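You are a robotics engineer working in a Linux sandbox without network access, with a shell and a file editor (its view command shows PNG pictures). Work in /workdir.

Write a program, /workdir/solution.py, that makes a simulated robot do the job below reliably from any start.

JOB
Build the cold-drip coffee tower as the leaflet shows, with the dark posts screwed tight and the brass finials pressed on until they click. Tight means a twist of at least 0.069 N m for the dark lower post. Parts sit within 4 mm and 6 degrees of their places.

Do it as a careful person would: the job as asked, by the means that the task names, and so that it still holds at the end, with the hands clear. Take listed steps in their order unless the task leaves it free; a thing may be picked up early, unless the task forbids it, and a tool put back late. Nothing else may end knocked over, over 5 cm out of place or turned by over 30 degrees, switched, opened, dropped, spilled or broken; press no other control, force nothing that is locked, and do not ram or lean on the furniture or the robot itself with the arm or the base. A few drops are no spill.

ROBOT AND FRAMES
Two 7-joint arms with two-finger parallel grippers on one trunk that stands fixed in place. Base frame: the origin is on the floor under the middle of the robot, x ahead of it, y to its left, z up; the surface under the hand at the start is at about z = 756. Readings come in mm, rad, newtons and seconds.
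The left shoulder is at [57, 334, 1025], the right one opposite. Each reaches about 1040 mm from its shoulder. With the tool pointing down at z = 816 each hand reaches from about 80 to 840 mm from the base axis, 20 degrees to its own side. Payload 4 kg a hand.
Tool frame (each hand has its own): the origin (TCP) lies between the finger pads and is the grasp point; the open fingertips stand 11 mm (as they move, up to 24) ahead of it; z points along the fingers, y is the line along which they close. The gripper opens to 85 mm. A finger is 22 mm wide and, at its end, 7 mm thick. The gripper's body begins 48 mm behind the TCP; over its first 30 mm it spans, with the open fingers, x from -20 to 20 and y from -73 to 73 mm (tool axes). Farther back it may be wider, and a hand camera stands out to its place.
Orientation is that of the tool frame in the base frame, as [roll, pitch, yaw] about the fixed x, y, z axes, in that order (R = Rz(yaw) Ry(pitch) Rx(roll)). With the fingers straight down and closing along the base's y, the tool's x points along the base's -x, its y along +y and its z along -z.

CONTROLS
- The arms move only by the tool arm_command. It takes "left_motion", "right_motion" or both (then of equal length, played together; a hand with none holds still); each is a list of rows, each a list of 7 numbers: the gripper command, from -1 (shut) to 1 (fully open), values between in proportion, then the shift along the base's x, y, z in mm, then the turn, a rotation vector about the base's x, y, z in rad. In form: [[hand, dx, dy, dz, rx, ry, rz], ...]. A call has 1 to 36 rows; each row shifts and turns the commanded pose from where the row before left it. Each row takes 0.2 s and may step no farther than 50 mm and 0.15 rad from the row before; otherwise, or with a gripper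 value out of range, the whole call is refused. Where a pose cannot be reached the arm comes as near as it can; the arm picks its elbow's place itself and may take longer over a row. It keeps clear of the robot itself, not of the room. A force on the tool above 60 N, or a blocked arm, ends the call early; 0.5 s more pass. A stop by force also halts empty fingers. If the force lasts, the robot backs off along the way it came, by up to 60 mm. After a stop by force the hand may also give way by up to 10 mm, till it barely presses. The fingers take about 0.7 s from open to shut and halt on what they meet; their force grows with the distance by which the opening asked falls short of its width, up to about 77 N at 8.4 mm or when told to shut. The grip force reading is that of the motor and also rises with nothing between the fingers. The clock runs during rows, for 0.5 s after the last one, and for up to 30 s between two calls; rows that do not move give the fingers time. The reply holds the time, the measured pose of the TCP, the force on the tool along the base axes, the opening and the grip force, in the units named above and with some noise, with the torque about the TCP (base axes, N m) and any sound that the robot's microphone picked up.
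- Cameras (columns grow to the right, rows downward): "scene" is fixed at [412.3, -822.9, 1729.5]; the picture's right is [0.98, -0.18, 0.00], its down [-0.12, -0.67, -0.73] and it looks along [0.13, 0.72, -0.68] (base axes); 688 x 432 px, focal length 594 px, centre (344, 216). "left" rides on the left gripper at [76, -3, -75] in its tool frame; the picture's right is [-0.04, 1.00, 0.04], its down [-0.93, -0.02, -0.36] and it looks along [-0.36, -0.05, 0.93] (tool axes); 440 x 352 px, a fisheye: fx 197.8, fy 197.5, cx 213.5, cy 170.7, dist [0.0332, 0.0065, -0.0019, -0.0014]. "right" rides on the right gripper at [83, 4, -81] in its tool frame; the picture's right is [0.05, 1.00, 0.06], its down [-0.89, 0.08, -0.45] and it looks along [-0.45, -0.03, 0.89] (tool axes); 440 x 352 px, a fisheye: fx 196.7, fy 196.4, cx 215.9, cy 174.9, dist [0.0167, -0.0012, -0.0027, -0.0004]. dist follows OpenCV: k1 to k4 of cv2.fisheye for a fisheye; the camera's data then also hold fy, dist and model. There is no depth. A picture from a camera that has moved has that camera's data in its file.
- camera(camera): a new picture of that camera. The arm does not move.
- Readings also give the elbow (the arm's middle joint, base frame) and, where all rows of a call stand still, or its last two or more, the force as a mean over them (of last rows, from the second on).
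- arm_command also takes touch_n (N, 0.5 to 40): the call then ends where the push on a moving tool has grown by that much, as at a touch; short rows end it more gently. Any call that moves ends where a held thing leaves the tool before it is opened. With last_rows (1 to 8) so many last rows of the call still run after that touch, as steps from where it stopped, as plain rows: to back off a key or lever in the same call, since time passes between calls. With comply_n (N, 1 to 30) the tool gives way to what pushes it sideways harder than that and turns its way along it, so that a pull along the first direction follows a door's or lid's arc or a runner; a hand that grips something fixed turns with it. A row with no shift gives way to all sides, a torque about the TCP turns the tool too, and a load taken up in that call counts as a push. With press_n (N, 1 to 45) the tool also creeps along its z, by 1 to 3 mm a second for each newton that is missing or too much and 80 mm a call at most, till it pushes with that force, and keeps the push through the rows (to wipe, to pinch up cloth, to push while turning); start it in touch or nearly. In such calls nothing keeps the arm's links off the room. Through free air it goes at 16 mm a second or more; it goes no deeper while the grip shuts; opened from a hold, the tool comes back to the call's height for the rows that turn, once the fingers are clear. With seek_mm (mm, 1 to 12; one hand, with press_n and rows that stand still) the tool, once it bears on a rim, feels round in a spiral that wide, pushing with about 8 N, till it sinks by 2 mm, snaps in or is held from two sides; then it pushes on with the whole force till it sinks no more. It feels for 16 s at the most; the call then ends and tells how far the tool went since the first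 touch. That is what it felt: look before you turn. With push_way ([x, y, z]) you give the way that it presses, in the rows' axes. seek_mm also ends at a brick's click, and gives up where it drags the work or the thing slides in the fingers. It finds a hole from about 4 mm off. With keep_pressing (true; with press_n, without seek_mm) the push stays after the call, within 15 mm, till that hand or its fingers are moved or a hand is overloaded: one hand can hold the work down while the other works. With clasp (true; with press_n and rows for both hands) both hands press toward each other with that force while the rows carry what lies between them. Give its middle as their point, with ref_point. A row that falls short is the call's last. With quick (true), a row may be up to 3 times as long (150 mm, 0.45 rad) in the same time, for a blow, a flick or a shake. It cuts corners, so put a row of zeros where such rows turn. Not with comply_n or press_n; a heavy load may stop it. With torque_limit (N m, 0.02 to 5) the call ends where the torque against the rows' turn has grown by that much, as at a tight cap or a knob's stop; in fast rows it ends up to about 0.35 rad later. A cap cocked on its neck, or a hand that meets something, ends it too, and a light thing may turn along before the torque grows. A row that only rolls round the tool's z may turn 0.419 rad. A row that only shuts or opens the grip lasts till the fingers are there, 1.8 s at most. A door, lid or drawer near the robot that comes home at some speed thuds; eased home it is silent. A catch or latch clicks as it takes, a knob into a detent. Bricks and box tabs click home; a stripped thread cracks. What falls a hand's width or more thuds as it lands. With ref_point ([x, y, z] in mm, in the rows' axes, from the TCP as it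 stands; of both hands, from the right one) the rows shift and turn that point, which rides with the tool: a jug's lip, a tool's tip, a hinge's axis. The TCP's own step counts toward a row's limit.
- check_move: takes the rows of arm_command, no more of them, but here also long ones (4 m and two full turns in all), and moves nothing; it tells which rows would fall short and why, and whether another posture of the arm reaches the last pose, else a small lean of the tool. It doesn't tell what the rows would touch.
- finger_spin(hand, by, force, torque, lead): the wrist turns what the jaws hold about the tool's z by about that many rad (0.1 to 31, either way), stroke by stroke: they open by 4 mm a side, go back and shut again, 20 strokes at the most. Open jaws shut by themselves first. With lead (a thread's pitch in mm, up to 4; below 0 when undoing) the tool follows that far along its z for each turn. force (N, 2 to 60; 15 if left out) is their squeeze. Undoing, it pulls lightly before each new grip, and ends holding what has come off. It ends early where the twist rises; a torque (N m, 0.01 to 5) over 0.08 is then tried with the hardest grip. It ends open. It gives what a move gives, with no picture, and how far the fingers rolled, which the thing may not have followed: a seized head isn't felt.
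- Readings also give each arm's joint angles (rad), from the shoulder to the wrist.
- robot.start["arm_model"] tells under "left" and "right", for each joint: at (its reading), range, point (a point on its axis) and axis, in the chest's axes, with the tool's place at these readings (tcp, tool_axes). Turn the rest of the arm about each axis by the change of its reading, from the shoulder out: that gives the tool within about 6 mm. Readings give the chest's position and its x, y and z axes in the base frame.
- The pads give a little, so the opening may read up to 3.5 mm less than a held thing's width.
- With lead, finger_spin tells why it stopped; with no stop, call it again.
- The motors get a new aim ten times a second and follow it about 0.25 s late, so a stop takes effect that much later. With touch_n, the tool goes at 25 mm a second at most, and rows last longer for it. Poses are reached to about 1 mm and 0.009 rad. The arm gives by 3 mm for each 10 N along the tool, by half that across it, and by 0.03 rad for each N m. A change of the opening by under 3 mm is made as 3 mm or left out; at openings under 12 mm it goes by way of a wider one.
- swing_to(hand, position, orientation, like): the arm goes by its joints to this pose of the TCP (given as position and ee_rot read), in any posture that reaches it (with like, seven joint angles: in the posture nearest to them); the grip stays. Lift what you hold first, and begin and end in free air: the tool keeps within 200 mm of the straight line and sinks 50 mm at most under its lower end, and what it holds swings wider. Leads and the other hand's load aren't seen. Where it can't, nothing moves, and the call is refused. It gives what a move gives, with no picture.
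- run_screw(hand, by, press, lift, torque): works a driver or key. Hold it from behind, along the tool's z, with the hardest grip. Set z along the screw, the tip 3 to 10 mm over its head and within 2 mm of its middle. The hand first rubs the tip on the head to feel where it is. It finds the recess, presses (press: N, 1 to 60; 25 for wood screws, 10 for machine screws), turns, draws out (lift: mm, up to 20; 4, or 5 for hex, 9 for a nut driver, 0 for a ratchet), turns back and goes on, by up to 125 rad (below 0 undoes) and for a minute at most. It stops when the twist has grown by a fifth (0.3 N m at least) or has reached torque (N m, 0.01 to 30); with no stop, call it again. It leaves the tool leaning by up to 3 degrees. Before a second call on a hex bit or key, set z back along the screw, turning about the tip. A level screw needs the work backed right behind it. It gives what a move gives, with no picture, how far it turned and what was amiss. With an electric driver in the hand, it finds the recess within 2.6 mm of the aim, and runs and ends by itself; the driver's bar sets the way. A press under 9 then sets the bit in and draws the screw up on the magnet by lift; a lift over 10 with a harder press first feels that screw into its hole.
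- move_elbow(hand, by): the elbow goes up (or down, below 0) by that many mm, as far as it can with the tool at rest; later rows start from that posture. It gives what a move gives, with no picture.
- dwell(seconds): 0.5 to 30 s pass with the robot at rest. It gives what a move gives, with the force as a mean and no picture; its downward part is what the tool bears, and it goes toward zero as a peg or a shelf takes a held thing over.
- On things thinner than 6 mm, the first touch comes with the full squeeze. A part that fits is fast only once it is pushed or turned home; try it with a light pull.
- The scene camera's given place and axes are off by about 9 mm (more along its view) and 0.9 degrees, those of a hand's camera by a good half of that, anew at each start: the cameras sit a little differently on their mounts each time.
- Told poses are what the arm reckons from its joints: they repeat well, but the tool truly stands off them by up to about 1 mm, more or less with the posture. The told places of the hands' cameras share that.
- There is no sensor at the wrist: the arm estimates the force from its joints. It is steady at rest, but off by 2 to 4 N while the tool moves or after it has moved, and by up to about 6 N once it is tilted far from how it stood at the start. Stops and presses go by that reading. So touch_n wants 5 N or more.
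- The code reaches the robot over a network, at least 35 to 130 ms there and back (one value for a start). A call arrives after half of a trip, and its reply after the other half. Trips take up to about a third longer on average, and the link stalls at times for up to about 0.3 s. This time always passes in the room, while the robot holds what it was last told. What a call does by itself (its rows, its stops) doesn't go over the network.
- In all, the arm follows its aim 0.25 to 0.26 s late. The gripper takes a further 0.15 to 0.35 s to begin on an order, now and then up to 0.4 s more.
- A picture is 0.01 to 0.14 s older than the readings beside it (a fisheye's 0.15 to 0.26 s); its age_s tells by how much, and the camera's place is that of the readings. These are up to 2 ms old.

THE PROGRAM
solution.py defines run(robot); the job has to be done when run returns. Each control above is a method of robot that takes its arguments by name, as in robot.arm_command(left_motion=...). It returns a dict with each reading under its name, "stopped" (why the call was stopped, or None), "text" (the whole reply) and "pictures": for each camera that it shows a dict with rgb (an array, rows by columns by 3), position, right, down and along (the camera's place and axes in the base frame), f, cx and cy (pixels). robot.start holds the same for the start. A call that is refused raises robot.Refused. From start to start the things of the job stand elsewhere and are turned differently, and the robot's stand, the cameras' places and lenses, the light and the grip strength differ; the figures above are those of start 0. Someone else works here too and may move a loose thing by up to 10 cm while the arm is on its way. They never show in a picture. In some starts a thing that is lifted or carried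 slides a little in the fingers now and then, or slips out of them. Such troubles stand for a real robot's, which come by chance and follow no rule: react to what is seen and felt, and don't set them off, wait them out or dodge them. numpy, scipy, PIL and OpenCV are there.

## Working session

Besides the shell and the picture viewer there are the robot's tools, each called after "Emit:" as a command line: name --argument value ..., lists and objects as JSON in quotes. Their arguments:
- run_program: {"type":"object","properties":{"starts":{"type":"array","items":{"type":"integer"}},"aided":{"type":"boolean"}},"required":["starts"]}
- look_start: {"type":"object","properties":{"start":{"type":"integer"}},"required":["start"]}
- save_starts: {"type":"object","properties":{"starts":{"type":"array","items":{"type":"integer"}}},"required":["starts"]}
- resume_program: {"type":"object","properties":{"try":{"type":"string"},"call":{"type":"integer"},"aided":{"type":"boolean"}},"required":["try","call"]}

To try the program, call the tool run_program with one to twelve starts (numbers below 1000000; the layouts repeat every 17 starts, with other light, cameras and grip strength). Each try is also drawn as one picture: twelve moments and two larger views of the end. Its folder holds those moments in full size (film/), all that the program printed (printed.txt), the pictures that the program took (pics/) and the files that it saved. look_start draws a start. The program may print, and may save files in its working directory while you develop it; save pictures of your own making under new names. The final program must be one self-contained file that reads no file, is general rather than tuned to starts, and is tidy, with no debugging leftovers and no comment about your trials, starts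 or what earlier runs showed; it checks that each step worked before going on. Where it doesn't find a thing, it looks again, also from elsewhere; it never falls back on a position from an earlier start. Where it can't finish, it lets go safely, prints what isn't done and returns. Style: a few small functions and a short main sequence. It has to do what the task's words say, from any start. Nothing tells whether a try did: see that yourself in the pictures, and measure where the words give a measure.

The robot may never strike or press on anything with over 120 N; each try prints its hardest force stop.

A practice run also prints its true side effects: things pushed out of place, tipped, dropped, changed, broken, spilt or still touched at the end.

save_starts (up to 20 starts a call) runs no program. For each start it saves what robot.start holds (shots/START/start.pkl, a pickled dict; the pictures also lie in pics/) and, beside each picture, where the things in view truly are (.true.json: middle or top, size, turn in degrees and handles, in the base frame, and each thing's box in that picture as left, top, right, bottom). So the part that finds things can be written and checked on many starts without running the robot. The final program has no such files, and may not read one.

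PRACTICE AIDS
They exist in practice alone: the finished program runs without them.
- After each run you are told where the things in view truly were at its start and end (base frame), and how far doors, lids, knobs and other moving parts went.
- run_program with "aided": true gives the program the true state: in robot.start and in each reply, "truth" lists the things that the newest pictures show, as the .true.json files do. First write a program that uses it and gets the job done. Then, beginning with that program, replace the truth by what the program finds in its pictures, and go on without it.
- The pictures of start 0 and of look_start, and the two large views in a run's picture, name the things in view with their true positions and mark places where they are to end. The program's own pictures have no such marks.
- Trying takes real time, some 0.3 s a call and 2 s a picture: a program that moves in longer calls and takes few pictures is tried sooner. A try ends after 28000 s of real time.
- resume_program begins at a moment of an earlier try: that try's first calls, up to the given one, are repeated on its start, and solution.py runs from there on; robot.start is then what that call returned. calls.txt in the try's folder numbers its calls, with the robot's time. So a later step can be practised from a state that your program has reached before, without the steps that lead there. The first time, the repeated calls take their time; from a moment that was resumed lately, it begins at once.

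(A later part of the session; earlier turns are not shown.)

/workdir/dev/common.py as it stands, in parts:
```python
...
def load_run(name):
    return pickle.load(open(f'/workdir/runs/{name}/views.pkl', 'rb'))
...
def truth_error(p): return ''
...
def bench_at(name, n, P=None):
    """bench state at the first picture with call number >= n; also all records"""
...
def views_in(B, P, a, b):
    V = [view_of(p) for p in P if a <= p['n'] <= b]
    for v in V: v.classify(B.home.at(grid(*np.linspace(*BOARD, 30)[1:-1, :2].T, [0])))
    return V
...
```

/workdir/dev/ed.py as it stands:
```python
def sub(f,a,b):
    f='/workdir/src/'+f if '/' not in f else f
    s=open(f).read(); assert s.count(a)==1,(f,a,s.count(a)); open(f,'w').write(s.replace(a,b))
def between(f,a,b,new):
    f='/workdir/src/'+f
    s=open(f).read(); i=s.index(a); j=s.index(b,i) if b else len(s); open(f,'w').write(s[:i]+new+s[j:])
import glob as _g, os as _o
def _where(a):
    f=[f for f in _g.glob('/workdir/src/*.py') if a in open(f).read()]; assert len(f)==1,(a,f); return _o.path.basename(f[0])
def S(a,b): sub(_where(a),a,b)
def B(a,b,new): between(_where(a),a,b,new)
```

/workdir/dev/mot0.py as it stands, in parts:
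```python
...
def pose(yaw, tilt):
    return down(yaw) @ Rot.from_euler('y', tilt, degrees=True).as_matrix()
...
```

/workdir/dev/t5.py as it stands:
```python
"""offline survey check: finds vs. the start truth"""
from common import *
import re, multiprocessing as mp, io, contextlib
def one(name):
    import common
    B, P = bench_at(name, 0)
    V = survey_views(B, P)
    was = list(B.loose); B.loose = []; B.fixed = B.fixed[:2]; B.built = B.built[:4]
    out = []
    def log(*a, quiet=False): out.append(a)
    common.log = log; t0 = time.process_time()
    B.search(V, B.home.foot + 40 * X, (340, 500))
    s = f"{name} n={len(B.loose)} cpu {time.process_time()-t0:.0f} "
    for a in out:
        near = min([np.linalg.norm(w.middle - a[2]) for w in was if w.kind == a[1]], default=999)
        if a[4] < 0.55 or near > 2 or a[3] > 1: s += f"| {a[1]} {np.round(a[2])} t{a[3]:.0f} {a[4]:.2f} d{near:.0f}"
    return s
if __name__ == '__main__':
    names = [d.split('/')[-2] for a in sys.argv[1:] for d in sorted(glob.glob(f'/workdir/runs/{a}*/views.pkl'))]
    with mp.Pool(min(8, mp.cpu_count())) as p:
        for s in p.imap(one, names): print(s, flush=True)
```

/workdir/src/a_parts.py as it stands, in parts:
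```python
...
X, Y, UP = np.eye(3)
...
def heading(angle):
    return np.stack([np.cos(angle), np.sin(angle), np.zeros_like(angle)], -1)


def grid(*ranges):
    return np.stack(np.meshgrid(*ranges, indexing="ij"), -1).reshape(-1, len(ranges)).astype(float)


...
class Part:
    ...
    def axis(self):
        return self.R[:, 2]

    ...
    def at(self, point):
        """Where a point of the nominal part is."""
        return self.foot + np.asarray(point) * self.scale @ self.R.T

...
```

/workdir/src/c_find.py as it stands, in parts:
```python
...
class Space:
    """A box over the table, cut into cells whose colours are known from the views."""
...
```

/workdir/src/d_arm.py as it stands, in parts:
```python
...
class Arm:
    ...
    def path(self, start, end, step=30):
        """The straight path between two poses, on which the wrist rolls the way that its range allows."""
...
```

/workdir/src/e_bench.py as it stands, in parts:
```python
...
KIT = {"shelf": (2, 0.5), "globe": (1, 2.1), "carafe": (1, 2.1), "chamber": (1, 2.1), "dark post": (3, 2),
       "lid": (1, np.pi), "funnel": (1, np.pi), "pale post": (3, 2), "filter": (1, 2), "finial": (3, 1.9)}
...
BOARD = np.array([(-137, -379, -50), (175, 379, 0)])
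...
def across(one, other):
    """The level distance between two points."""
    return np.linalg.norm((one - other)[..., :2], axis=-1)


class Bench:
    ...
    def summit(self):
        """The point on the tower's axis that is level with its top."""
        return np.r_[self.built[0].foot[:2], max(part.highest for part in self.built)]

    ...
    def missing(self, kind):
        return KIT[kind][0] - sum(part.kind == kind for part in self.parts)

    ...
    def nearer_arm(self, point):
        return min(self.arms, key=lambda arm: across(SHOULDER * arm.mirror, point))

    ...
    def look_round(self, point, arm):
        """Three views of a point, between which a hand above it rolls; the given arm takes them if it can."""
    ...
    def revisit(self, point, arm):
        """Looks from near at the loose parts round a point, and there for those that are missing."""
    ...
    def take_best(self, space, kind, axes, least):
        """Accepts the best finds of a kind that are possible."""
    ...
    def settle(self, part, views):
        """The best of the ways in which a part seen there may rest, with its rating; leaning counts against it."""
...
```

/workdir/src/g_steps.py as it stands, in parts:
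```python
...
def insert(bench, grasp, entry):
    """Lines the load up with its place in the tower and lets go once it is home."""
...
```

```bash
cd /workdir && python - <<'E'
import sys; sys.path.insert(0,'/workdir/dev')
from ed import *
B('''    def revisit(self''','''    def take_best(self''','''    def revisit(self, point, arm, least=CLEARLY):
        """Looks from near at the loose parts round a point, and there for those that are missing."""
        low, high = BOARD * self.home.scale * 0.85
        above_board = self.home.foot + self.home.R @ np.clip((point - self.home.foot) @ self.home.R, low, high)
        views = self.look_round(np.r_[above_board[:2], point[2]], arm)
        for part in [part for part in self.loose if across(part.middle, point) < 130]:
            seen, score = self.settle(part, views)
            log("  revisit", part.kind, seen.middle - part.middle, score, truth_error(seen), quiet=score > 0.45 and across(seen.middle, part.middle) < 2)  #DBG
            self.loose.remove(part)
            if score > 0.3:
                self.loose.append(seen)
        self.search(views, point, (170, 170), least)

    def hunt(self, point):
        """Goes over the table, from a point outward, as long as any part is missing; a second round asks less."""
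        places = self.home.at(grid([-60, 150], [-300, -140, 150, 330], [0]))
        for least, place in itertools.product((CLEARLY, FAINTLY), places[np.argsort(across(places, point))]):
            if any(map(self.missing, KIT)):
                with suppress(Setback):
                    self.revisit(place, self.nearer_arm(place), least)

    def search(self, views, centre, half, least):
        """Searches a rectangle of the table for the parts that are missing: first standing, then in any pose."""
        if not any(map(self.missing, KIT)):
            return
        space = Space(views, [*centre[:2] - half, self.table - 2], [*centre[:2] + half, self.summit[2] + 125])
        for kind in filter(self.missing, KIT):
            self.take_best(space, kind, UP[None], 0.5)
        for kind in filter(self.missing, KIT):
            z = np.arange(1, np.cos(KIT[kind][1]), -1 / 120)
            axes = heading(2.4 * np.arange(len(z))) * np.sqrt(1 - z * z)[:, None] + np.outer(z, UP)
            self.take_best(space, kind, axes, least)
            self.take_best(space, kind, UP[None], least)

''')
S('''self.search(every_view, origin + 40 * X, (340, 500))''','''self.search(every_view, origin + 40 * X, (340, 500), CLEARLY)''')
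S('''# The corners of the kit's board''','''# The ratings from which a part counts as seen.
CLEARLY, FAINTLY = 0.44, 0.36
# The corners of the kit's board''')
S('''        return (inner > -1 and apart > 0.5 and (outer < 5 or self.table - 4 < part.lowest < self.home.foot[2] + 16)
                and part.axis[2] > np.cos(KIT[part.kind][1]) - 0.1)
''','''        raised = part.kind == "shelf" or any(across(part.middle, riser) < 70 for riser in self.risers)
        borne = outer < 5 or self.table - 4 < part.lowest < self.home.foot[2] + (16 if raised else 6)
        return inner > 0 and apart > 0.5 and borne and part.axis[2] > np.cos(KIT[part.kind][1]) - 0.1
''')
E
cd dev; sed -i 's/(340, 500))/(340, 500), CLEARLY)/' t5.py; cat > q73.py <<'E'
from common import *
for name, ns in (('028_start73', (505, 513, 519, 557, 589, 609, 655)), ('024_start60', (495, 507, 519, 570))):
    P = load_run(name)
    B, _ = bench_at(name, ns[0], P)
    start = [p for p in B.loose if not (p.kind == 'finial' and p.foot[2] > 790)]
    print(name, [(p.kind, p.middle) for p in start])
    for n in ns:
        B.loose = list(start)
        V = views_in(B, P, [p['n'] for p in P if p['n'] <= n][-3], n); B.look_round = lambda *a: V
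        print(n, V[0].tool[0]); B.revisit(np.r_[V[0].tool[0][:2], B.home.foot[2]], None, FAINTLY)
E
python q73.py; python - <<'E'
import glob,re,numpy as np,sys
sys.path.insert(0,'/workdir/dev')
from common import *
for d in sorted(glob.glob('/workdir/runs/02[48]_*'))[:17]:
    B,P=bench_at(d.split('/')[-1],0)
    print(d[-7:], [(p.kind, round(float(p.lowest-B.home.foot[2]),1)) for p in B.loose if p.kind!='shelf' and p.lowest-B.home.foot[2]>1.5], end=';')
E
```

```text
028_start73 [('globe', array([637.42, 408.72, 806.97])), ('lid', array([ 576.22, -309.03,  774.75])), ('finial', array([ 532.54, -203.21,  772.5 ]))]
505 [ 351.8 -163.3  952.8]
513 [ 407.  -238.7  953.8]
519 [ 526.6 -209.4  953.5]
557 [634.  -84.1 952.9]
589 [634.1 -83.8 953.1]
609 [ 534.2 -195.7  953. ]
  found finial [ 573.22 -306.8   798.65] 12.57 0.36 
655 [ 539.8 -216.2  954.3]
024_start60 [('globe', array([711.84, 397.78, 813.87])), ('finial', array([ 726.84, -113.27,  780.46])), ('lid', array([ 742.79, -279.05,  782.64])), ('finial', array([ 713.73, -219.83,  780.46]))]
495 [ 581.4   31.9 1095.7]
  found finial [ 720.27 -110.77  801.3 ] 0.0 0.41 
507 [ 714.3 -219.7  955.3]
519 [ 714.2 -219.4  955.1]
570 [727.8 -92.5 996.3]
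  revisit finial [ 4.26 -4.73  0.01] 0.02 
start58 [];start59 [];start60 [];start61 [];start62 [];start63 [];start64 [];start65 [];start66 [];start67 [];start68 [];start69 [];start70 [];start71 [];start72 [];start73 [];start74 [];
```

```bash
cd /workdir; ls; ls src dev; cat dev/build.sh; wc -l src/*.py
```

```text
__pycache__
dev
old
pics
runs
shots
solution.py
src
start0
dev:
a.png
b.png
build.sh
c.png
cal0.py
cal9.pkl
cal_s0.pkl
common.py
ed.py
fa.py
fb.py
fc.py
fd.py
fe.py
ff.py
fg.py
fh.py
fi.py
fin.pkl
fj.py
fk.py
lg.sh
lib0.py
mot0.py
o1.txt
o2.txt
ortho.py
prof.py
q50.py
q53.py
q60.py
q67.py
q67b.py
q73.py
resume.py
rg.sh
show.py
slide0.pkl
slide1.pkl
sm.py
sur.py
t.py
t10.py
t2.py
t3.py
t4.py
t5.out
t5.py
t6.pkl
t6.py
t7.py
t8.py
t9.py
tones.pkl
unused.py
wrap.py

src:
a_parts.py
b_view.py
c_find.py
d_arm.py
e_bench.py
f_work.py
g_steps.py
#!/bin/bash
# build.sh        -> solution.py with logging wrapper; build.sh final -> clean
cd /workdir
if [ "$1" = final ]; then cat src/*.py | grep -v '#DBG' > solution.py; else cat src/*.py dev/wrap.py $1 > solution.py; fi
python -m py_compile solution.py && wc -l solution.py
  260 src/a_parts.py
  141 src/b_view.py
  197 src/c_find.py
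  177 src/d_arm.py
  323 src/e_bench.py
  111 src/f_work.py
  405 src/g_steps.py
 1614 total
```

```bash
cd /workdir; cat src/a_parts.py src/b_view.py src/c_find.py
```

```text
"""Builds the cold-drip coffee tower.

Every part is a solid of revolution. Parts are found by fitting their outlines to pictures from the
hand cameras, which are first calibrated against each other's views. Lengths are in mm, angles in rad.
"""
import copy
import functools
import itertools
import re
from contextlib import suppress
from dataclasses import dataclass, replace

import cv2
import numpy as np
from scipy.linalg import block_diag
from scipy.optimize import least_squares
from scipy.spatial.transform import Rotation

X, Y, UP = np.eye(3)


def unit(v):
    return v / (np.linalg.norm(v, axis=-1, keepdims=True) + 1e-12)


def turn(rotvec):
    return Rotation.from_rotvec(rotvec).as_matrix()


def rotvec(R):
    return Rotation.from_matrix(R).as_rotvec()


def swing(axis):
    """The shortest rotation vector that takes the vertical to `axis`."""
    side = np.cross(UP, axis) + 1e-9 * X
    return unit(side) * np.arctan2(np.linalg.norm(side, axis=-1), axis[..., 2])[..., None]


def heading(angle):
    return np.stack([np.cos(angle), np.sin(angle), np.zeros_like(angle)], -1)


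def grid(*ranges):
    return np.stack(np.meshgrid(*ranges, indexing="ij"), -1).reshape(-1, len(ranges)).astype(float)


# ---------------------------------------------------------------- the parts

BRASS, DARK, PALE, GLASS, WHITE, BLACK = range(6)

# Sections from the foot up, at the kit's nominal size: bottom, top, bottom radius, top radius, material.
SECTIONS = {
    "base": [(4, 18.5, 84.2, 84.9, DARK), (18.5, 20.5, 84.9, 82.9, DARK)],
    "stud": [(1, 11.7, 2.8, 2.8, BRASS)],
    "peg": [(0, 10, 2.8, 2.8, PALE)],
    "dark post": [(0, 20.6, 8.1, 8.1, BRASS), (20.6, 106, 8.1, 8.1, DARK), (106, 142.5, 3.4, 3.4, BRASS)],
    "pale post": [(0, 108, 8.3, 8.3, PALE), (108, 126.3, 3.4, 3.4, BRASS)],
    "shelf": [(0, 9.2, 77.1, 77.4, DARK)],
    "carafe": [(0, 3.5, 30.5, 33.5, GLASS), (3.5, 45.5, 33.5, 33.6, GLASS), (45.5, 61.5, 33.6, 22, GLASS),
               (61.5, 77.2, 22, 22.2, GLASS)],
    "funnel": [(0, 10.4, 17.5, 18, WHITE), (10.4, 24.8, 25.2, 25.6, WHITE)],
    "chamber": [(0, 3, 17.5, 20.2, GLASS), (3, 18, 20.2, 20.2, GLASS), (18, 70, 27, 27, GLASS),
                (70, 80, 27.6, 27.6, BRASS)],
    "filter": [(0, 5.3, 15, 16.2, WHITE), (5.3, 78, 1.9, 1.9, WHITE), (78, 91.3, 6, 6, BLACK)],
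    "finial": [(0, 14.3, 9.5, 9.5, BRASS), (14.3, 19.5, 9.5, 7, BRASS), (19.5, 23.2, 7, 1, BRASS)],
    "globe": [(0, 3.5, 16.5, 19.5, GLASS), (3.5, 15, 19.5, 19.5, GLASS), (15, 24, 26.6, 34.3, GLASS),
              (24, 35, 34.3, 40.2, GLASS), (35, 52, 40.2, 40.5, GLASS), (52, 62, 40.5, 35.5, GLASS),
              (62, 73, 35.5, 25, GLASS), (73, 89.2, 25, 25.5, GLASS)],
    "lid": [(0, 7, 21, 21.5, DARK), (7, 12.3, 26.3, 26.2, DARK), (12.3, 27.5, 7.8, 7.8, BRASS)],
}
CORNERS = 62.2 * heading(np.arange(3) * 2 * np.pi / 3)

# Rings, rims and holes on a part's faces: x, y, z, radius, half the ring's thickness,
# and the sine of the least elevation from which it shows (below zero: from underneath).
MARKS = {
    "base": [(0, 0, 24.2, 37.3, -2.2, 0.2), (0, 0, 24.2, 37.3, 2.2, 0.2)],
    "shelf": [(0, 0, 7.4, 21.4, 0, 0.2)] + [(x, y, 8.5, 4.5, 0, 0.3) for x, y, _ in CORNERS],
    "funnel": [(0, 0, 24.8, 25.5, 0, 0.2), (0, 0, 4, 4.2, 0, 0.82)],
    "finial": [(0, 0, 0, 4, 0, -0.35)],
}


@dataclass(eq=False)
class Part:
    kind: str
    foot: np.ndarray
    R: np.ndarray
    scale: float

    @property
    def axis(self):
        return self.R[:, 2]

    @property
    def sections(self):
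        return np.array(SECTIONS[self.kind]) * ([self.scale] * 4 + [1])

    @property
    def height(self):
        return SECTIONS[self.kind][-1][1] * self.scale

    @property
    def radius(self):
        return self.sections[:, 2:4].max()

    @property
    def bulk(self):
        """Radius of a sphere about the middle that holds the part."""
        return np.hypot(self.radius, self.height / 2)

    @property
    def middle(self):
        return self.foot + self.axis * self.height / 2

    @property
    def top(self):
        return self.foot + self.axis * self.height

    @property
    def lowest(self):
        s = self.sections
        return self.foot[2] + (s[:, :2] * self.axis[2] - s[:, 2:4] * np.hypot(*self.axis[:2])).min()

    @property
    def highest(self):
        s = self.sections
        return self.foot[2] + (s[:, :2] * self.axis[2] + s[:, 2:4] * np.hypot(*self.axis[:2])).max()

    @property
    def upright(self):
        return self.axis[2] > 0.998

    def surface(self):
        """Points spread over the part's sides."""
        rings = [(z0 + t * (z1 - z0), r0 + t * (r1 - r0)) for z0, z1, r0, r1, _ in SECTIONS[self.kind]
                 for t in np.linspace(0, 1, 2 + int((z1 - z0) / 15))]
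        points = [z * UP + r * heading(np.linspace(0, 2 * np.pi, 5 + int(r / 3))[1:]) for z, r in rings]
        return self.at(np.vstack(points))

    def at(self, point):
        """Where a point of the nominal part is."""
        return self.foot + np.asarray(point) * self.scale @ self.R.T

    def moved(self, shift, R=np.eye(3), about=np.zeros(3)):
        return replace(self, foot=about + shift + R @ (self.foot - about), R=R @ self.R)

    def spun(self, angle):
        return replace(self, R=self.R @ turn(angle * UP))

    def resting(self, R, level):
        """The part turned about its middle to the axes R, and put on a level."""
        turned = self.moved(0, R @ self.R.T, self.middle)
        return turned.moved((level - turned.lowest) * UP)

    def shift_to(self, other):
        """How far the part's surface moves at the most on going to another pose."""
        return np.linalg.norm(other.surface() - self.surface(), axis=1).max()

    def distance(self, points):
        """Distance of points from the part's outside; below zero within it."""
        q = (points - self.foot) @ self.R
        rho, z = np.hypot(q[..., 0], q[..., 1])[..., None], q[..., 2:]
        z0, z1, r0, r1, _ = self.sections.T
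        side = (rho - r0 - (r1 - r0) * np.clip((z - z0) / (z1 - z0), 0, 1)) * (z1 - z0) / np.hypot(z1 - z0, r1 - r0)
        end = np.maximum(z0 - z, z - z1)
        return (np.hypot(side.clip(0), end.clip(0)) + np.maximum(side, end).clip(None, 0)).min(-1)

    def material_seen(self, eye, points, before=False):
        """The material that the rays from `eye` through (or only up to) `points` meet first; -1 for none."""
        e, d = (eye - self.foot) @ self.R, unit(points - eye) @ self.R
        z0, z1, r0, r1, material = self.sections.T
        dx, dy, dz = d[..., :1], d[..., 1:2], d[..., 2:] + 1e-9
        slope, flat = (r1 - r0) / (z1 - z0), dx * dx + dy * dy + 1e-12
        nearest = -(e[0] * dx + e[1] * dy) / flat
        miss = np.hypot(e[0] + nearest * dx, e[1] + nearest * dy)
        deepest = nearest + slope * dz * miss / np.sqrt(flat * np.maximum(flat - (slope * dz) ** 2, 1e-12))
        t0, t1 = (z0 - e[2]) / dz, (z1 - e[2]) / dz
        end = np.linalg.norm(points - eye, axis=-1, keepdims=True) - 3 if before else np.inf
        first, last = np.minimum(t0, t1).clip(0), np.maximum(t0, t1).clip(None, end)
        t = np.clip(deepest, first, last)
        hit = (np.hypot(e[0] + t * dx, e[1] + t * dy) < r0 + slope * (e[2] + t * dz - z0)) & (first < last)
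        return np.where(hit.any(-1), material[np.where(hit, t0 + t1, np.inf).argmin(-1)], -1).astype(int)

    def outline(self, eye):
        """Points on the edges that show from `eye`, and the directions across these edges."""
        e = (eye - self.foot) @ self.R
        sections = self.sections
        curves = [circle(e, 0, 0, z, r) for z, r in np.unique(sections[:, [0, 2, 1, 3]].reshape(-1, 2), axis=0)]
        for z0, z1, r0, r1, _ in sections:
            cos = (r0 + (r1 - r0) * (e[2] - z0) / (z1 - z0)) / (np.hypot(e[0], e[1]) + 1e-9)
            for sign in (-1, 1) if abs(cos) < 1 else ():
                out = heading(np.arctan2(e[1], e[0]) + sign * np.arccos(cos))
                start, along = r0 * out + z0 * UP, (r1 - r0) * out + (z1 - z0) * UP
                across = np.cross(along, unit(start - e))
                n = 1 + int(np.linalg.norm(across) / 2.5)
                curves.append((start + np.outer(np.arange(0.5, n) / n, along), np.tile(unit(across), (n, 1))))
        count = sum(len(points) for points, _ in curves)
        curves += [circle(e, *np.multiply(mark, self.scale))
                   for *mark, least in MARKS.get(self.kind, []) if unit(e - mark[:3])[2] / least > 1]
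        points, across = (np.vstack(rows) @ self.R.T for rows in zip(*curves))
        points += self.foot
        one, other = self.material_seen(eye, np.array([points + 0.2 * across, points - 0.2 * across]))
        shows = (one != other) | (np.arange(len(points)) >= count)
        return points[shows], across[shows]


def circle(eye, x, y, z, radius, thickness=0):
    """Points on the edge of a level ring as seen from `eye`, and the directions across that edge."""
    angles = np.linspace(0, 2 * np.pi, int(8 * np.sqrt(radius)), endpoint=False)
    points = [x, y, z] + radius * heading(angles)
    across = unit(np.cross(heading(angles + np.pi / 2), points - eye))
    return points + thickness * across, across


def studs(base):
    return [Part("stud", base.at(corner + 21 * UP), base.R, base.scale) for corner in CORNERS]


class Box:
    """An obstacle that spans from `low` to `high` in the axes `R` at `origin`."""

    def __init__(self, origin, R, low, high):
        self.middle, self.R, self.half = origin + R @ np.add(low, high) / 2, R, np.subtract(high, low) / 2
        self.bulk = np.linalg.norm(self.half)

    def distance(self, points):
        return np.linalg.norm((abs((points - self.middle) @ self.R) - self.half).clip(0), axis=-1)


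# ---------------------------------------------------------------- the hand's shape

def fingertip(opening):
    """How far the fingertips stand ahead of the TCP."""
    return np.sqrt(57 ** 2 - (opening / 2 - 5.5) ** 2) - 32.5


def balls(start, end, half_width, radius):
    """A strip of spheres (x, y, z, radius) from one (y, z) to another in the tool frame."""
    steps = np.linspace(start, end, 1 + int(np.ceil(np.linalg.norm(np.subtract(end, start)) / (1.3 * radius))))
    xs = np.linspace(radius - half_width, half_width - radius, 1 + int(np.ceil(1.5 * (half_width / radius - 1))))
    return [(x, y, z, radius) for x in xs for y, z in steps]


def hand_spheres(opening, lens):
    """Spheres that fill the gripper, its camera at `lens` and the wrist, in the tool frame."""
    y, tip = opening / 2, fingertip(opening)
    knuckle = (min(62, 53 + opening / 5), -66 - opening / 4.5)
    finger = np.array(balls((y + 3.5, tip - 3), (y + 3.5, tip - 8), 11.5, 3.5)
                      + balls((y + 7, tip - 13), (y + 7, tip - 36), 11.5, 7)
                      + balls((y + 7, tip - 45), (y + 24, tip - 51), 14, 7)
                      + balls((y + 24, tip - 51), knuckle, 14, 8)
                      + balls((y + 7, tip - 47), (13, -75), 20, 7)
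                      + balls((0, -64), (26, -78), 21, 16))
    rest = ([(0, 0, z, 42) for z in range(-135, -310, -34)]
            + [(-45, y, z, 16) for y in (-7, 7) for z in (-95, -112)]
            + [(62, y, -161, 23) for y in (-28, 0, 28)]
            + [(lens[0] + 7, lens[1], lens[2] - 17, 26)])
    return np.vstack([finger, finger * [1, -1, 1, 1], rest])



# ---------------------------------------------------------------- pictures

class View:
    """A picture from a hand camera. `error` is that camera's mounting error: a shift and a turn in its own axes."""

    def __init__(self, picture, tool, opening, error):
        self.picture, self.tool, self.opening = picture, tool, opening
        told = np.array([picture["right"], picture["down"], picture["along"]]).T
        self.told = np.array(picture["position"], float), Rotation.from_matrix(told).as_matrix()
        self.smooth = cv2.GaussianBlur(picture["rgb"].astype(np.float32), (0, 0), 0.6) + 12
        self.likeness = self.gilt = None
        self.correct(error)

    def camera(self, error):
        eye, R = self.told
        return eye + R @ error[:3], R @ turn(error[3:])

    def correct(self, error):
        self.error, (self.eye, self.R) = error, self.camera(error)
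        self.open = np.zeros(self.smooth.shape[:2], np.float32)
        cv2.circle(self.open, (round(self.picture["cx"]), round(self.picture["cy"])), 213, 1, -1)
        spheres = hand_spheres(self.opening, np.zeros(3))
        spheres = spheres[spheres[:, 3] < 20]
        centres = self.tool[0] + spheres[:, :3] @ self.tool[1].T
        sizes = 260 * spheres[:, 3] / np.linalg.norm(centres - self.eye, axis=1) + 4
        for (u, v), size in zip(self.project(centres), sizes):
            cv2.circle(self.open, (round(u), round(v)), round(size), 0, -1)

    def classify(self, board):
        """Rates each pixel's likeness to each material; points on the board give the light's colour."""
        tone = np.log(self.smooth) @ OPPONENT
        seen = sample(tone, self.project(board[self.shows(board)]))
        seen = seen if len(seen) > 20 else tone[self.open > 0]
        tone -= np.median(seen[seen[:, 0] >= np.percentile(seen[:, 0], 40)], 0)
        self.gilt = np.tanh(2 * tone[..., 2:] + 3 * tone[..., :1].clip(0))  # shows brass evenly, glints and all
        odds = []
        for mean, trend, spread in COLOURS:
            root = np.linalg.cholesky(np.outer(trend, trend) + np.diag(spread) ** 2)
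            off = (((tone - mean) @ np.linalg.inv(root).T) ** 2).sum(-1)
            odds.append((1 + off / 8) ** -5.5 / np.linalg.det(root))
        self.likeness = np.dstack(np.sqrt(odds[:BLACK + 1] / np.max(odds, 0)) * self.open).astype(np.float32)

    def shows(self, points, others=()):
        """Which points lie in the picture, hidden neither by the hand nor by other parts."""
        visible = sample(self.open, self.project(points)) > 0.99
        for other in others if len(points) else ():
            sight = unit(points - self.eye)
            if np.linalg.norm(np.cross(sight, other.middle - self.eye), axis=1).min() < other.bulk:
                hidden = other.material_seen(self.eye, points, before=True)
                visible &= hidden < 0
        return visible

    def stretch(self, angle):
        return np.polyval([*self.picture["dist"][::-1], 1], angle * angle)

    def project(self, points):
        q, p = (points - self.eye) @ self.R, self.picture
        off = np.hypot(q[..., 0], q[..., 1]) + 1e-9
        angle = np.minimum(np.arctan2(off, q[..., 2]), 1.6)
        return q[..., :2] * (angle * self.stretch(angle) / off)[..., None] * [p["f"], p["fy"]] + [p["cx"], p["cy"]]

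    def rays(self, pixels):
        """Directions through pixels, in the camera's axes."""
        p = self.picture
        q = (pixels - [p["cx"], p["cy"]]) / [p["f"], p["fy"]]
        angle = off = np.linalg.norm(q, axis=-1, keepdims=True)
        for _ in range(8):
            angle = off / self.stretch(angle)
        return np.concatenate([unit(q) * np.sin(angle), np.cos(angle)], -1)


# Turns log RGB into lightness, redness and yellowness.
OPPONENT = np.array([[1 / 3, 1, 0.5], [1 / 3, -1, 0.5], [1 / 3, 0, -1]], np.float32)

# Mean, main trend and spread of each material's colour beside the board's; then board, table and all else.
COLOURS = [
    ((-0.48, 0.11, 0.48), (-0.24, 0.06, 0.20), (0.22, 0.05, 0.05)),
    ((-0.77, 0.10, -0.02), (-0.14, 0.04, 0.08), (0.18, 0.035, 0.04)),
    ((-0.38, 0.09, 0.16), (-0.25, 0.035, 0.08), (0.22, 0.025, 0.04)),
    ((0.05, -0.15, -0.22), (-0.05, 0.03, 0.05), (0.14, 0.025, 0.04)),
    ((0.10, -0.11, -0.27), (-0.15, 0.03, 0.06), (0.23, 0.02, 0.04)),
    ((-0.80, -0.08, -0.25), (-0.12, 0.04, 0.09), (0.25, 0.025, 0.05)),
    ((-0.05, 0.00, 0.01), (-0.10, 0.018, 0.035), (0.15, 0.016, 0.025)),
    ((0.12, -0.01, -0.04), (-0.11, 0.03, 0.11), (0.18, 0.05, 0.05)),
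    ((-0.30, 0.00, 0.00), (0.00, 0.00, 0.00), (1.00, 0.40, 0.60)),
]


def sample(image, pixels):
    flat = pixels.reshape(-1, 2).astype(np.float32)
    padded = np.pad(flat, ((0, 256 - len(flat) % 256), (0, 0))).reshape(-1, 256, 2)
    values = cv2.remap(image, padded, None, cv2.INTER_LINEAR).reshape(-1, *image.shape[2:])
    return values[:len(flat)].reshape(pixels.shape[:-1] + image.shape[2:])


def features(view):
    grey = cv2.cvtColor(view.picture["rgb"], cv2.COLOR_RGB2GRAY)
    sift = cv2.SIFT_create(contrastThreshold=0.01, enable_precise_upscale=True)
    keys, patterns = sift.detectAndCompute(grey, view.open.astype(np.uint8))
    return view.rays(np.array([k.pt for k in keys])), np.sqrt(patterns / patterns.sum(1, keepdims=True))


def mismatch(pair, error):
    """By how many pixels the matched rays of two views miss each other."""
    (eye_a, Ra), (eye_b, Rb) = pair[0].camera(error), pair[1].camera(error)
    a, b, baseline = pair[2] @ Ra.T, pair[3] @ Rb.T, unit(eye_b - eye_a)
    na, nb = np.cross(baseline, a), np.cross(baseline, b)
    return pair[0].picture["f"] * (na * b).sum(1) / np.sqrt((na * na + nb * nb).sum(1))


def calibrate(views):
    """The mounting error with which the views of one camera agree best, and their matched rays."""
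    error, pairs = np.zeros(6), []
    for (one, (rays_a, a)), (other, (rays_b, b)) in itertools.combinations([(v, features(v)) for v in views], 2):
        if np.linalg.norm(one.eye - other.eye) > 30:
            found = [m for m, second in cv2.BFMatcher().knnMatch(a, b, k=2) if m.distance < 0.82 * second.distance]
            a, b = rays_a[[m.queryIdx for m in found]], rays_b[[m.trainIdx for m in found]]
            likely = abs(mismatch((one, other, a, b), error)) < 15
            pairs.append((one, other, a[likely], b[likely]))
    for tolerance in (4, 1.2, 0.4):
        error = least_squares(lambda e: np.concatenate([mismatch(pair, e) for pair in pairs]), error,
                              loss="cauchy", f_scale=tolerance, x_scale=[1, 1, 1, 0.003, 0.003, 0.003]).x
    for view in views:
        view.correct(error)
    return error, pairs


def triangulate(pairs):
    """The points in which matched rays meet."""
    points = []
    for pair in pairs:
        one, other = pair[:2]
        a, b = pair[2] @ one.R.T, pair[3] @ other.R.T
        normal = np.cross(a, b)
        parallax = np.linalg.norm(normal, axis=1) + 1e-9
        depth = (np.cross(other.eye - one.eye, b) * normal).sum(1) / parallax ** 2
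        good = (abs(mismatch(pair, one.error)) < 0.7) & (parallax > 0.15) & (depth > 100)
        points.append(one.eye + depth[good, None] * a[good])
    return np.vstack(points)


# ---------------------------------------------------------------- fitting and finding

def edges(view, group, others, reach):
    """Looks for the picture's edges within `reach` pixels of a group's outline.

    Gives the outline points, their pixel shift for each mm, the edges' offsets and how surely each is an edge.
    """
    outlines = []
    for part in group:
        points, across = part.outline(view.eye)
        visible = view.shows(points, [other for other in (*group, *others) if other is not part])
        outlines.append((points[visible], across[visible]))
    points, across = map(np.vstack, zip(*outlines))
    pixels = view.project(points)
    slopes = view.project(points[:, None] + np.eye(3)) - pixels[:, None]
    along = unit(np.einsum("ni,nij->nj", np.cross(across, points - view.eye), slopes))
    normal = along[:, ::-1] * [1, -1]
    offsets = np.arange(-round(2 * reach) - 2, round(2 * reach) + 3) / 2
    line = pixels[:, None] + offsets[:, None] * normal[:, None]
    lines = np.array([line - 0.8 * along[:, None], line + 0.8 * along[:, None]])
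    if group[0].kind == "finial":
        (one, other), weight = sample(view.gilt, lines), 1.25
    else:
        one, other = sample(view.smooth, lines) @ OPPONENT
        weight = [1, 1.5, 1.3] / ((one + other)[..., :1].mean(1, keepdims=True) / 2 + 10)
    strength = np.linalg.norm(((one + other)[:, 2:] - (one + other)[:, :-2]) / 2 * weight, axis=-1)
    askew = np.linalg.norm((one - other)[:, 1:-1] / 1.6 * weight, axis=-1)
    before, here, after = strength[:, :-2], strength[:, 1:-1], strength[:, 2:]
    peaks = here * (here >= before) * (here >= after)
    best = np.arange(len(points)), (np.sqrt(peaks) * np.exp(-0.7 * (offsets[2:-2] / reach) ** 2)).argmax(1)
    fine = 0.25 * (before - after)[best] / ((before + after - 2 * here)[best] - 1e-9)
    sure = peaks[best] ** 2 / (peaks[best] ** 2 + 4 * askew[:, 1:-1][best] ** 2 + 0.035 ** 2)
    return points, np.einsum("nij,nj->ni", slopes, normal), offsets[2:-2][best[1]] + fine.clip(-0.3, 0.3), sure


# How far a fit may go: shifts along x, y and z, turns about them, and the change of size.
FREE = (20, 20, 20, 0.5, 0.5, 0.5, 1e-6)
SLIDING = (20, 20, 0.05, 1e-5, 1e-5, 0.5, 1e-6)
SIZING = (20, 20, 20, 1e-5, 1e-5, 0.5, 0.05)
NUDGED = (2, 2, 0.05, 1e-5, 1e-5, 0.003, 1e-6)
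HELD = (1, 1, 1, 0.01, 0.01, 0.01, 1e-6)
SLIPPING = (1, 1, 3, 0.03, 0.03, 0.1, 1e-6)
SEATED = (5, 5, 5, 0.1, 0.1, 1e-5, 1e-6)


def fit(group, views, others, freedom, reach=3, axes=np.eye(3), trust=0):
    """Moves a group of parts as one until its outline lies on the views' edges.

    Also gives the share of the outline that does, which tends to `trust` where little of it shows.
    """
    stiffness = block_diag(axes, axes, 1) / freedom
    total, prior = np.zeros(7), stiffness @ stiffness.T
    while True:
        centre, matrix, vector, supported, counted = group[0].middle, prior.copy(), -prior @ total, 0.3 * trust, 0.3
        for view in views:
            points, slope, offset, sure = edges(view, group, others, max(reach, 1.5))
            rows = np.c_[slope, np.cross(points - centre, slope), (slope * (points - centre)).sum(1)]
            weight = sure / (1 + (offset / (0.6 * max(reach, 1.5))) ** 2) ** 2 * 200 / (len(points) + 50)
            matrix += rows.T * weight @ rows
            vector += rows.T * weight @ offset
            supported += (sure / (1 + (offset / 1.1) ** 4)).sum() / (len(points) + 30)
            counted += len(points) / (len(points) + 30)
        step = np.linalg.solve(matrix, vector) * 1.3
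        total += step
        group = [part.moved(step[:3] + step[6] * (part.foot - centre), turn(step[3:6]), centre) for part in group]
        group = [replace(part, scale=part.scale * (1 + step[6])) for part in group]
        reach *= 0.9 if np.linalg.norm(step[:3]) > 0.7 else 0.75
        if reach < 1:
            return group, supported / counted


@functools.cache
def probes(kind):
    """Points in and round a nominal part, the material that each tests for, and what its presence counts."""
    found = []
    sections = SECTIONS[kind]
    sizes = [np.sqrt((z1 - z0 + r0) * r0) for z0, z1, r0, _, _ in sections]
    for (z0, z1, r0, r1, material), size in zip(sections, sizes):
        n = int(np.ceil(16 * size / sum(sizes)))
        beside = 1.1 * max(s[2] for s in sections if s[4] == material) + 7
        for t in np.arange(0.5, n) / n:
            out, height, r = heading(1.2 * len(found)), (z0 + t * (z1 - z0)) * UP, r0 + t * (r1 - r0)
            found += [(*(height + max(r - 5, 0) * out), material, 1), (*(height - beside * out), material, -0.6)]
    found = np.array(found)
    return found[:, :3], found[:, 3].astype(int), found[:, 4] * 2 / len(found)


def likeness(views, points):
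    """How much the points look like each material, as a mean over the views, near ones counting more."""
    total, weights = 0, 0.15
    for view in views:
        pixels, weight = view.project(points), 1 / (1 + (((points - view.eye) / 350) ** 2).sum(-1) ** 2)
        total = total + weight[..., None] * sample(view.likeness, pixels)
        weights = weights + weight * sample(view.open, pixels)
    return (total / weights[..., None]).astype(np.float32)


def nearest_views(views, point, count=7):
    showing = [view for view in views if view.shows(point + grid([-15, 15], [-15, 15], [0])).any()]
    return sorted(showing, key=lambda view: np.linalg.norm(view.eye - point))[:count]


def with_best_turn(part, views):
    """A base or shelf turned so that its three corners lie on the studs or holes."""
    angles = np.radians(np.arange(0, 360, 2))
    height = 27 if part.kind == "base" else 8
    ring = [part.at(r * heading(angles) + height * UP) for r in (62, 51, 72)]
    if part.kind == "base":
        signal = likeness(views, ring[0])[:, BRASS]
    else:
        signal = 0
        for view in views:
            on, inner, outer = (np.log(sample(view.smooth, view.project(r)).mean(-1) + 1) for r in ring)
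            signal = signal + view.shows(ring[0]) * np.minimum(abs(on - inner), abs(on - outer)).clip(0, 0.4)
    signal = signal.reshape(3, -1).sum(0)
    return part.spun(angles[(signal + 0.7 * (np.roll(signal, 1) + np.roll(signal, -1))).argmax()])


class Space:
    """A box over the table, cut into cells whose colours are known from the views."""
    CELL = 4

    def __init__(self, views, low, high):
        self.views, self.low = views, np.array(low)
        xs, ys, zs = (np.arange(a, b, self.CELL) for a, b in zip(low, high))
        self.cells = np.array([likeness(views, grid(xs, ys, [z])).T.reshape(-1, len(xs), len(ys)) for z in zs])

    def matches(self, part):
        """The shifts over the table at which the part's colours agree best with the cells, and how well."""
        points, materials, counts = probes(part.kind)
        cells = np.round((part.at(points) - [*part.middle[:2], self.low[2]]) / self.CELL).astype(int)
        cells[:, 2] = cells[:, 2].clip(0, len(self.cells) - 1)
        agreement = sum(np.float32(count) * np.roll(self.cells[k, material], (-i, -j), (0, 1))
                        for (i, j, k), material, count in zip(cells, materials, counts))
        i, j = np.nonzero((agreement > 0.1) & (agreement == cv2.dilate(agreement, np.ones((5, 5)))))
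        return (self.low + self.CELL * np.c_[i, j, i] - part.middle) * [1, 1, 0], agreement[i, j]

    def guesses(self, kind, scale, levels, axes, known):
        """Likely poses of a part that rests on one of the levels with one of the axes, the best first."""
        found = []
        for level, R in itertools.product(levels, turn(swing(axes))):
            part = Part(kind, np.zeros(3), R, scale).resting(R, level)
            shifts, scores = self.matches(part)
            found.append((part.middle + shifts, np.tile(part.axis, (len(scores), 1)), scores))
        middles, axes, scores = map(np.concatenate, zip(*found))
        for other in known:
            scores[other.distance(middles) < 3] = 0
        while scores.any():
            k = scores.argmax()
            yield Part(kind, middles[k] - axes[k] * part.height / 2, turn(swing(axes[k])), scale)
            apart, askew = (np.linalg.norm(rows - rows[k], axis=1) for rows in (middles, axes))
            scores[apart < 10 + part.radius] *= 0.93
            scores[apart + askew * part.bulk < 7 + 0.3 * part.radius] = 0


def refine(part, views, others, freedom):
    """Fits one part to the views that show it best, and rates the result by its edges and its colours."""
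    views = nearest_views(views, part.middle)
    if not views:
        return part, 0
    (part,), support = fit([part], views, others, freedom, 3 + part.radius / 15)
    if part.kind in ("base", "shelf"):
        part = with_best_turn(part, views)
        (part, *_), support = fit([part] + (studs(part) if part.kind == "base" else []), views, others, freedom, 2.5)
    points, materials, counts = probes(part.kind)
    colour = likeness(views, part.at(points))[np.arange(len(points)), materials] @ counts
    return part, support * np.clip(colour / 0.3, 0, 1)


def kind_of_post(post, views, others):
    """Tells the posts apart by the dark one's brass ferrule and longer pin, which show in any light."""
    heights, radii = np.array([(7, 13, 137), (45, 75, 119)]), np.array([7, 7, 1])
    contrasts = [[0], [0], [0]]
    for view in nearest_views(views, post.middle):
        facing = unit((view.eye - post.foot) @ post.R * [1, 1, 0])
        for found, pair, radius in zip(contrasts, heights.T, radii):
            points = post.at(np.outer(pair, UP) + radius * facing)
            if view.shows(points, others).all():
                found.append(np.subtract(*sample(view.gilt, view.project(points))[:, 0]))
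    return "dark post" if np.dot([np.median(found) for found in contrasts], [1, 1, 2]) > 0 else "pale post"


def leaflet_box(points):
    """The leaflet and the room behind it, from points of which most lie on its face."""
    a, b, c = points[np.random.default_rng(0).integers(len(points), size=(3, 600))]
    near = abs(((points - a[:, None]) * unit(np.cross(b - a, c - a))[:, None]).sum(-1)) < 4
    near[np.linalg.norm(np.cross(b - a, c - a), axis=1) < 500] = False
    points = points[near[near.sum(1).argmax()]]
    middle = points.mean(0)
    normal = np.linalg.svd(points - middle, full_matrices=False)[2][2]
    normal *= np.sign(normal[2])
    along = unit(np.cross(UP, normal))
    R = np.array([along, np.cross(normal, along), normal]).T
    low, high = np.percentile((points - middle) @ R, [0.3, 99.7], axis=0) * [1, 1, 0]
    return Box(middle, R, low - [35, 150, 150], high + [35, 50, 0])
```

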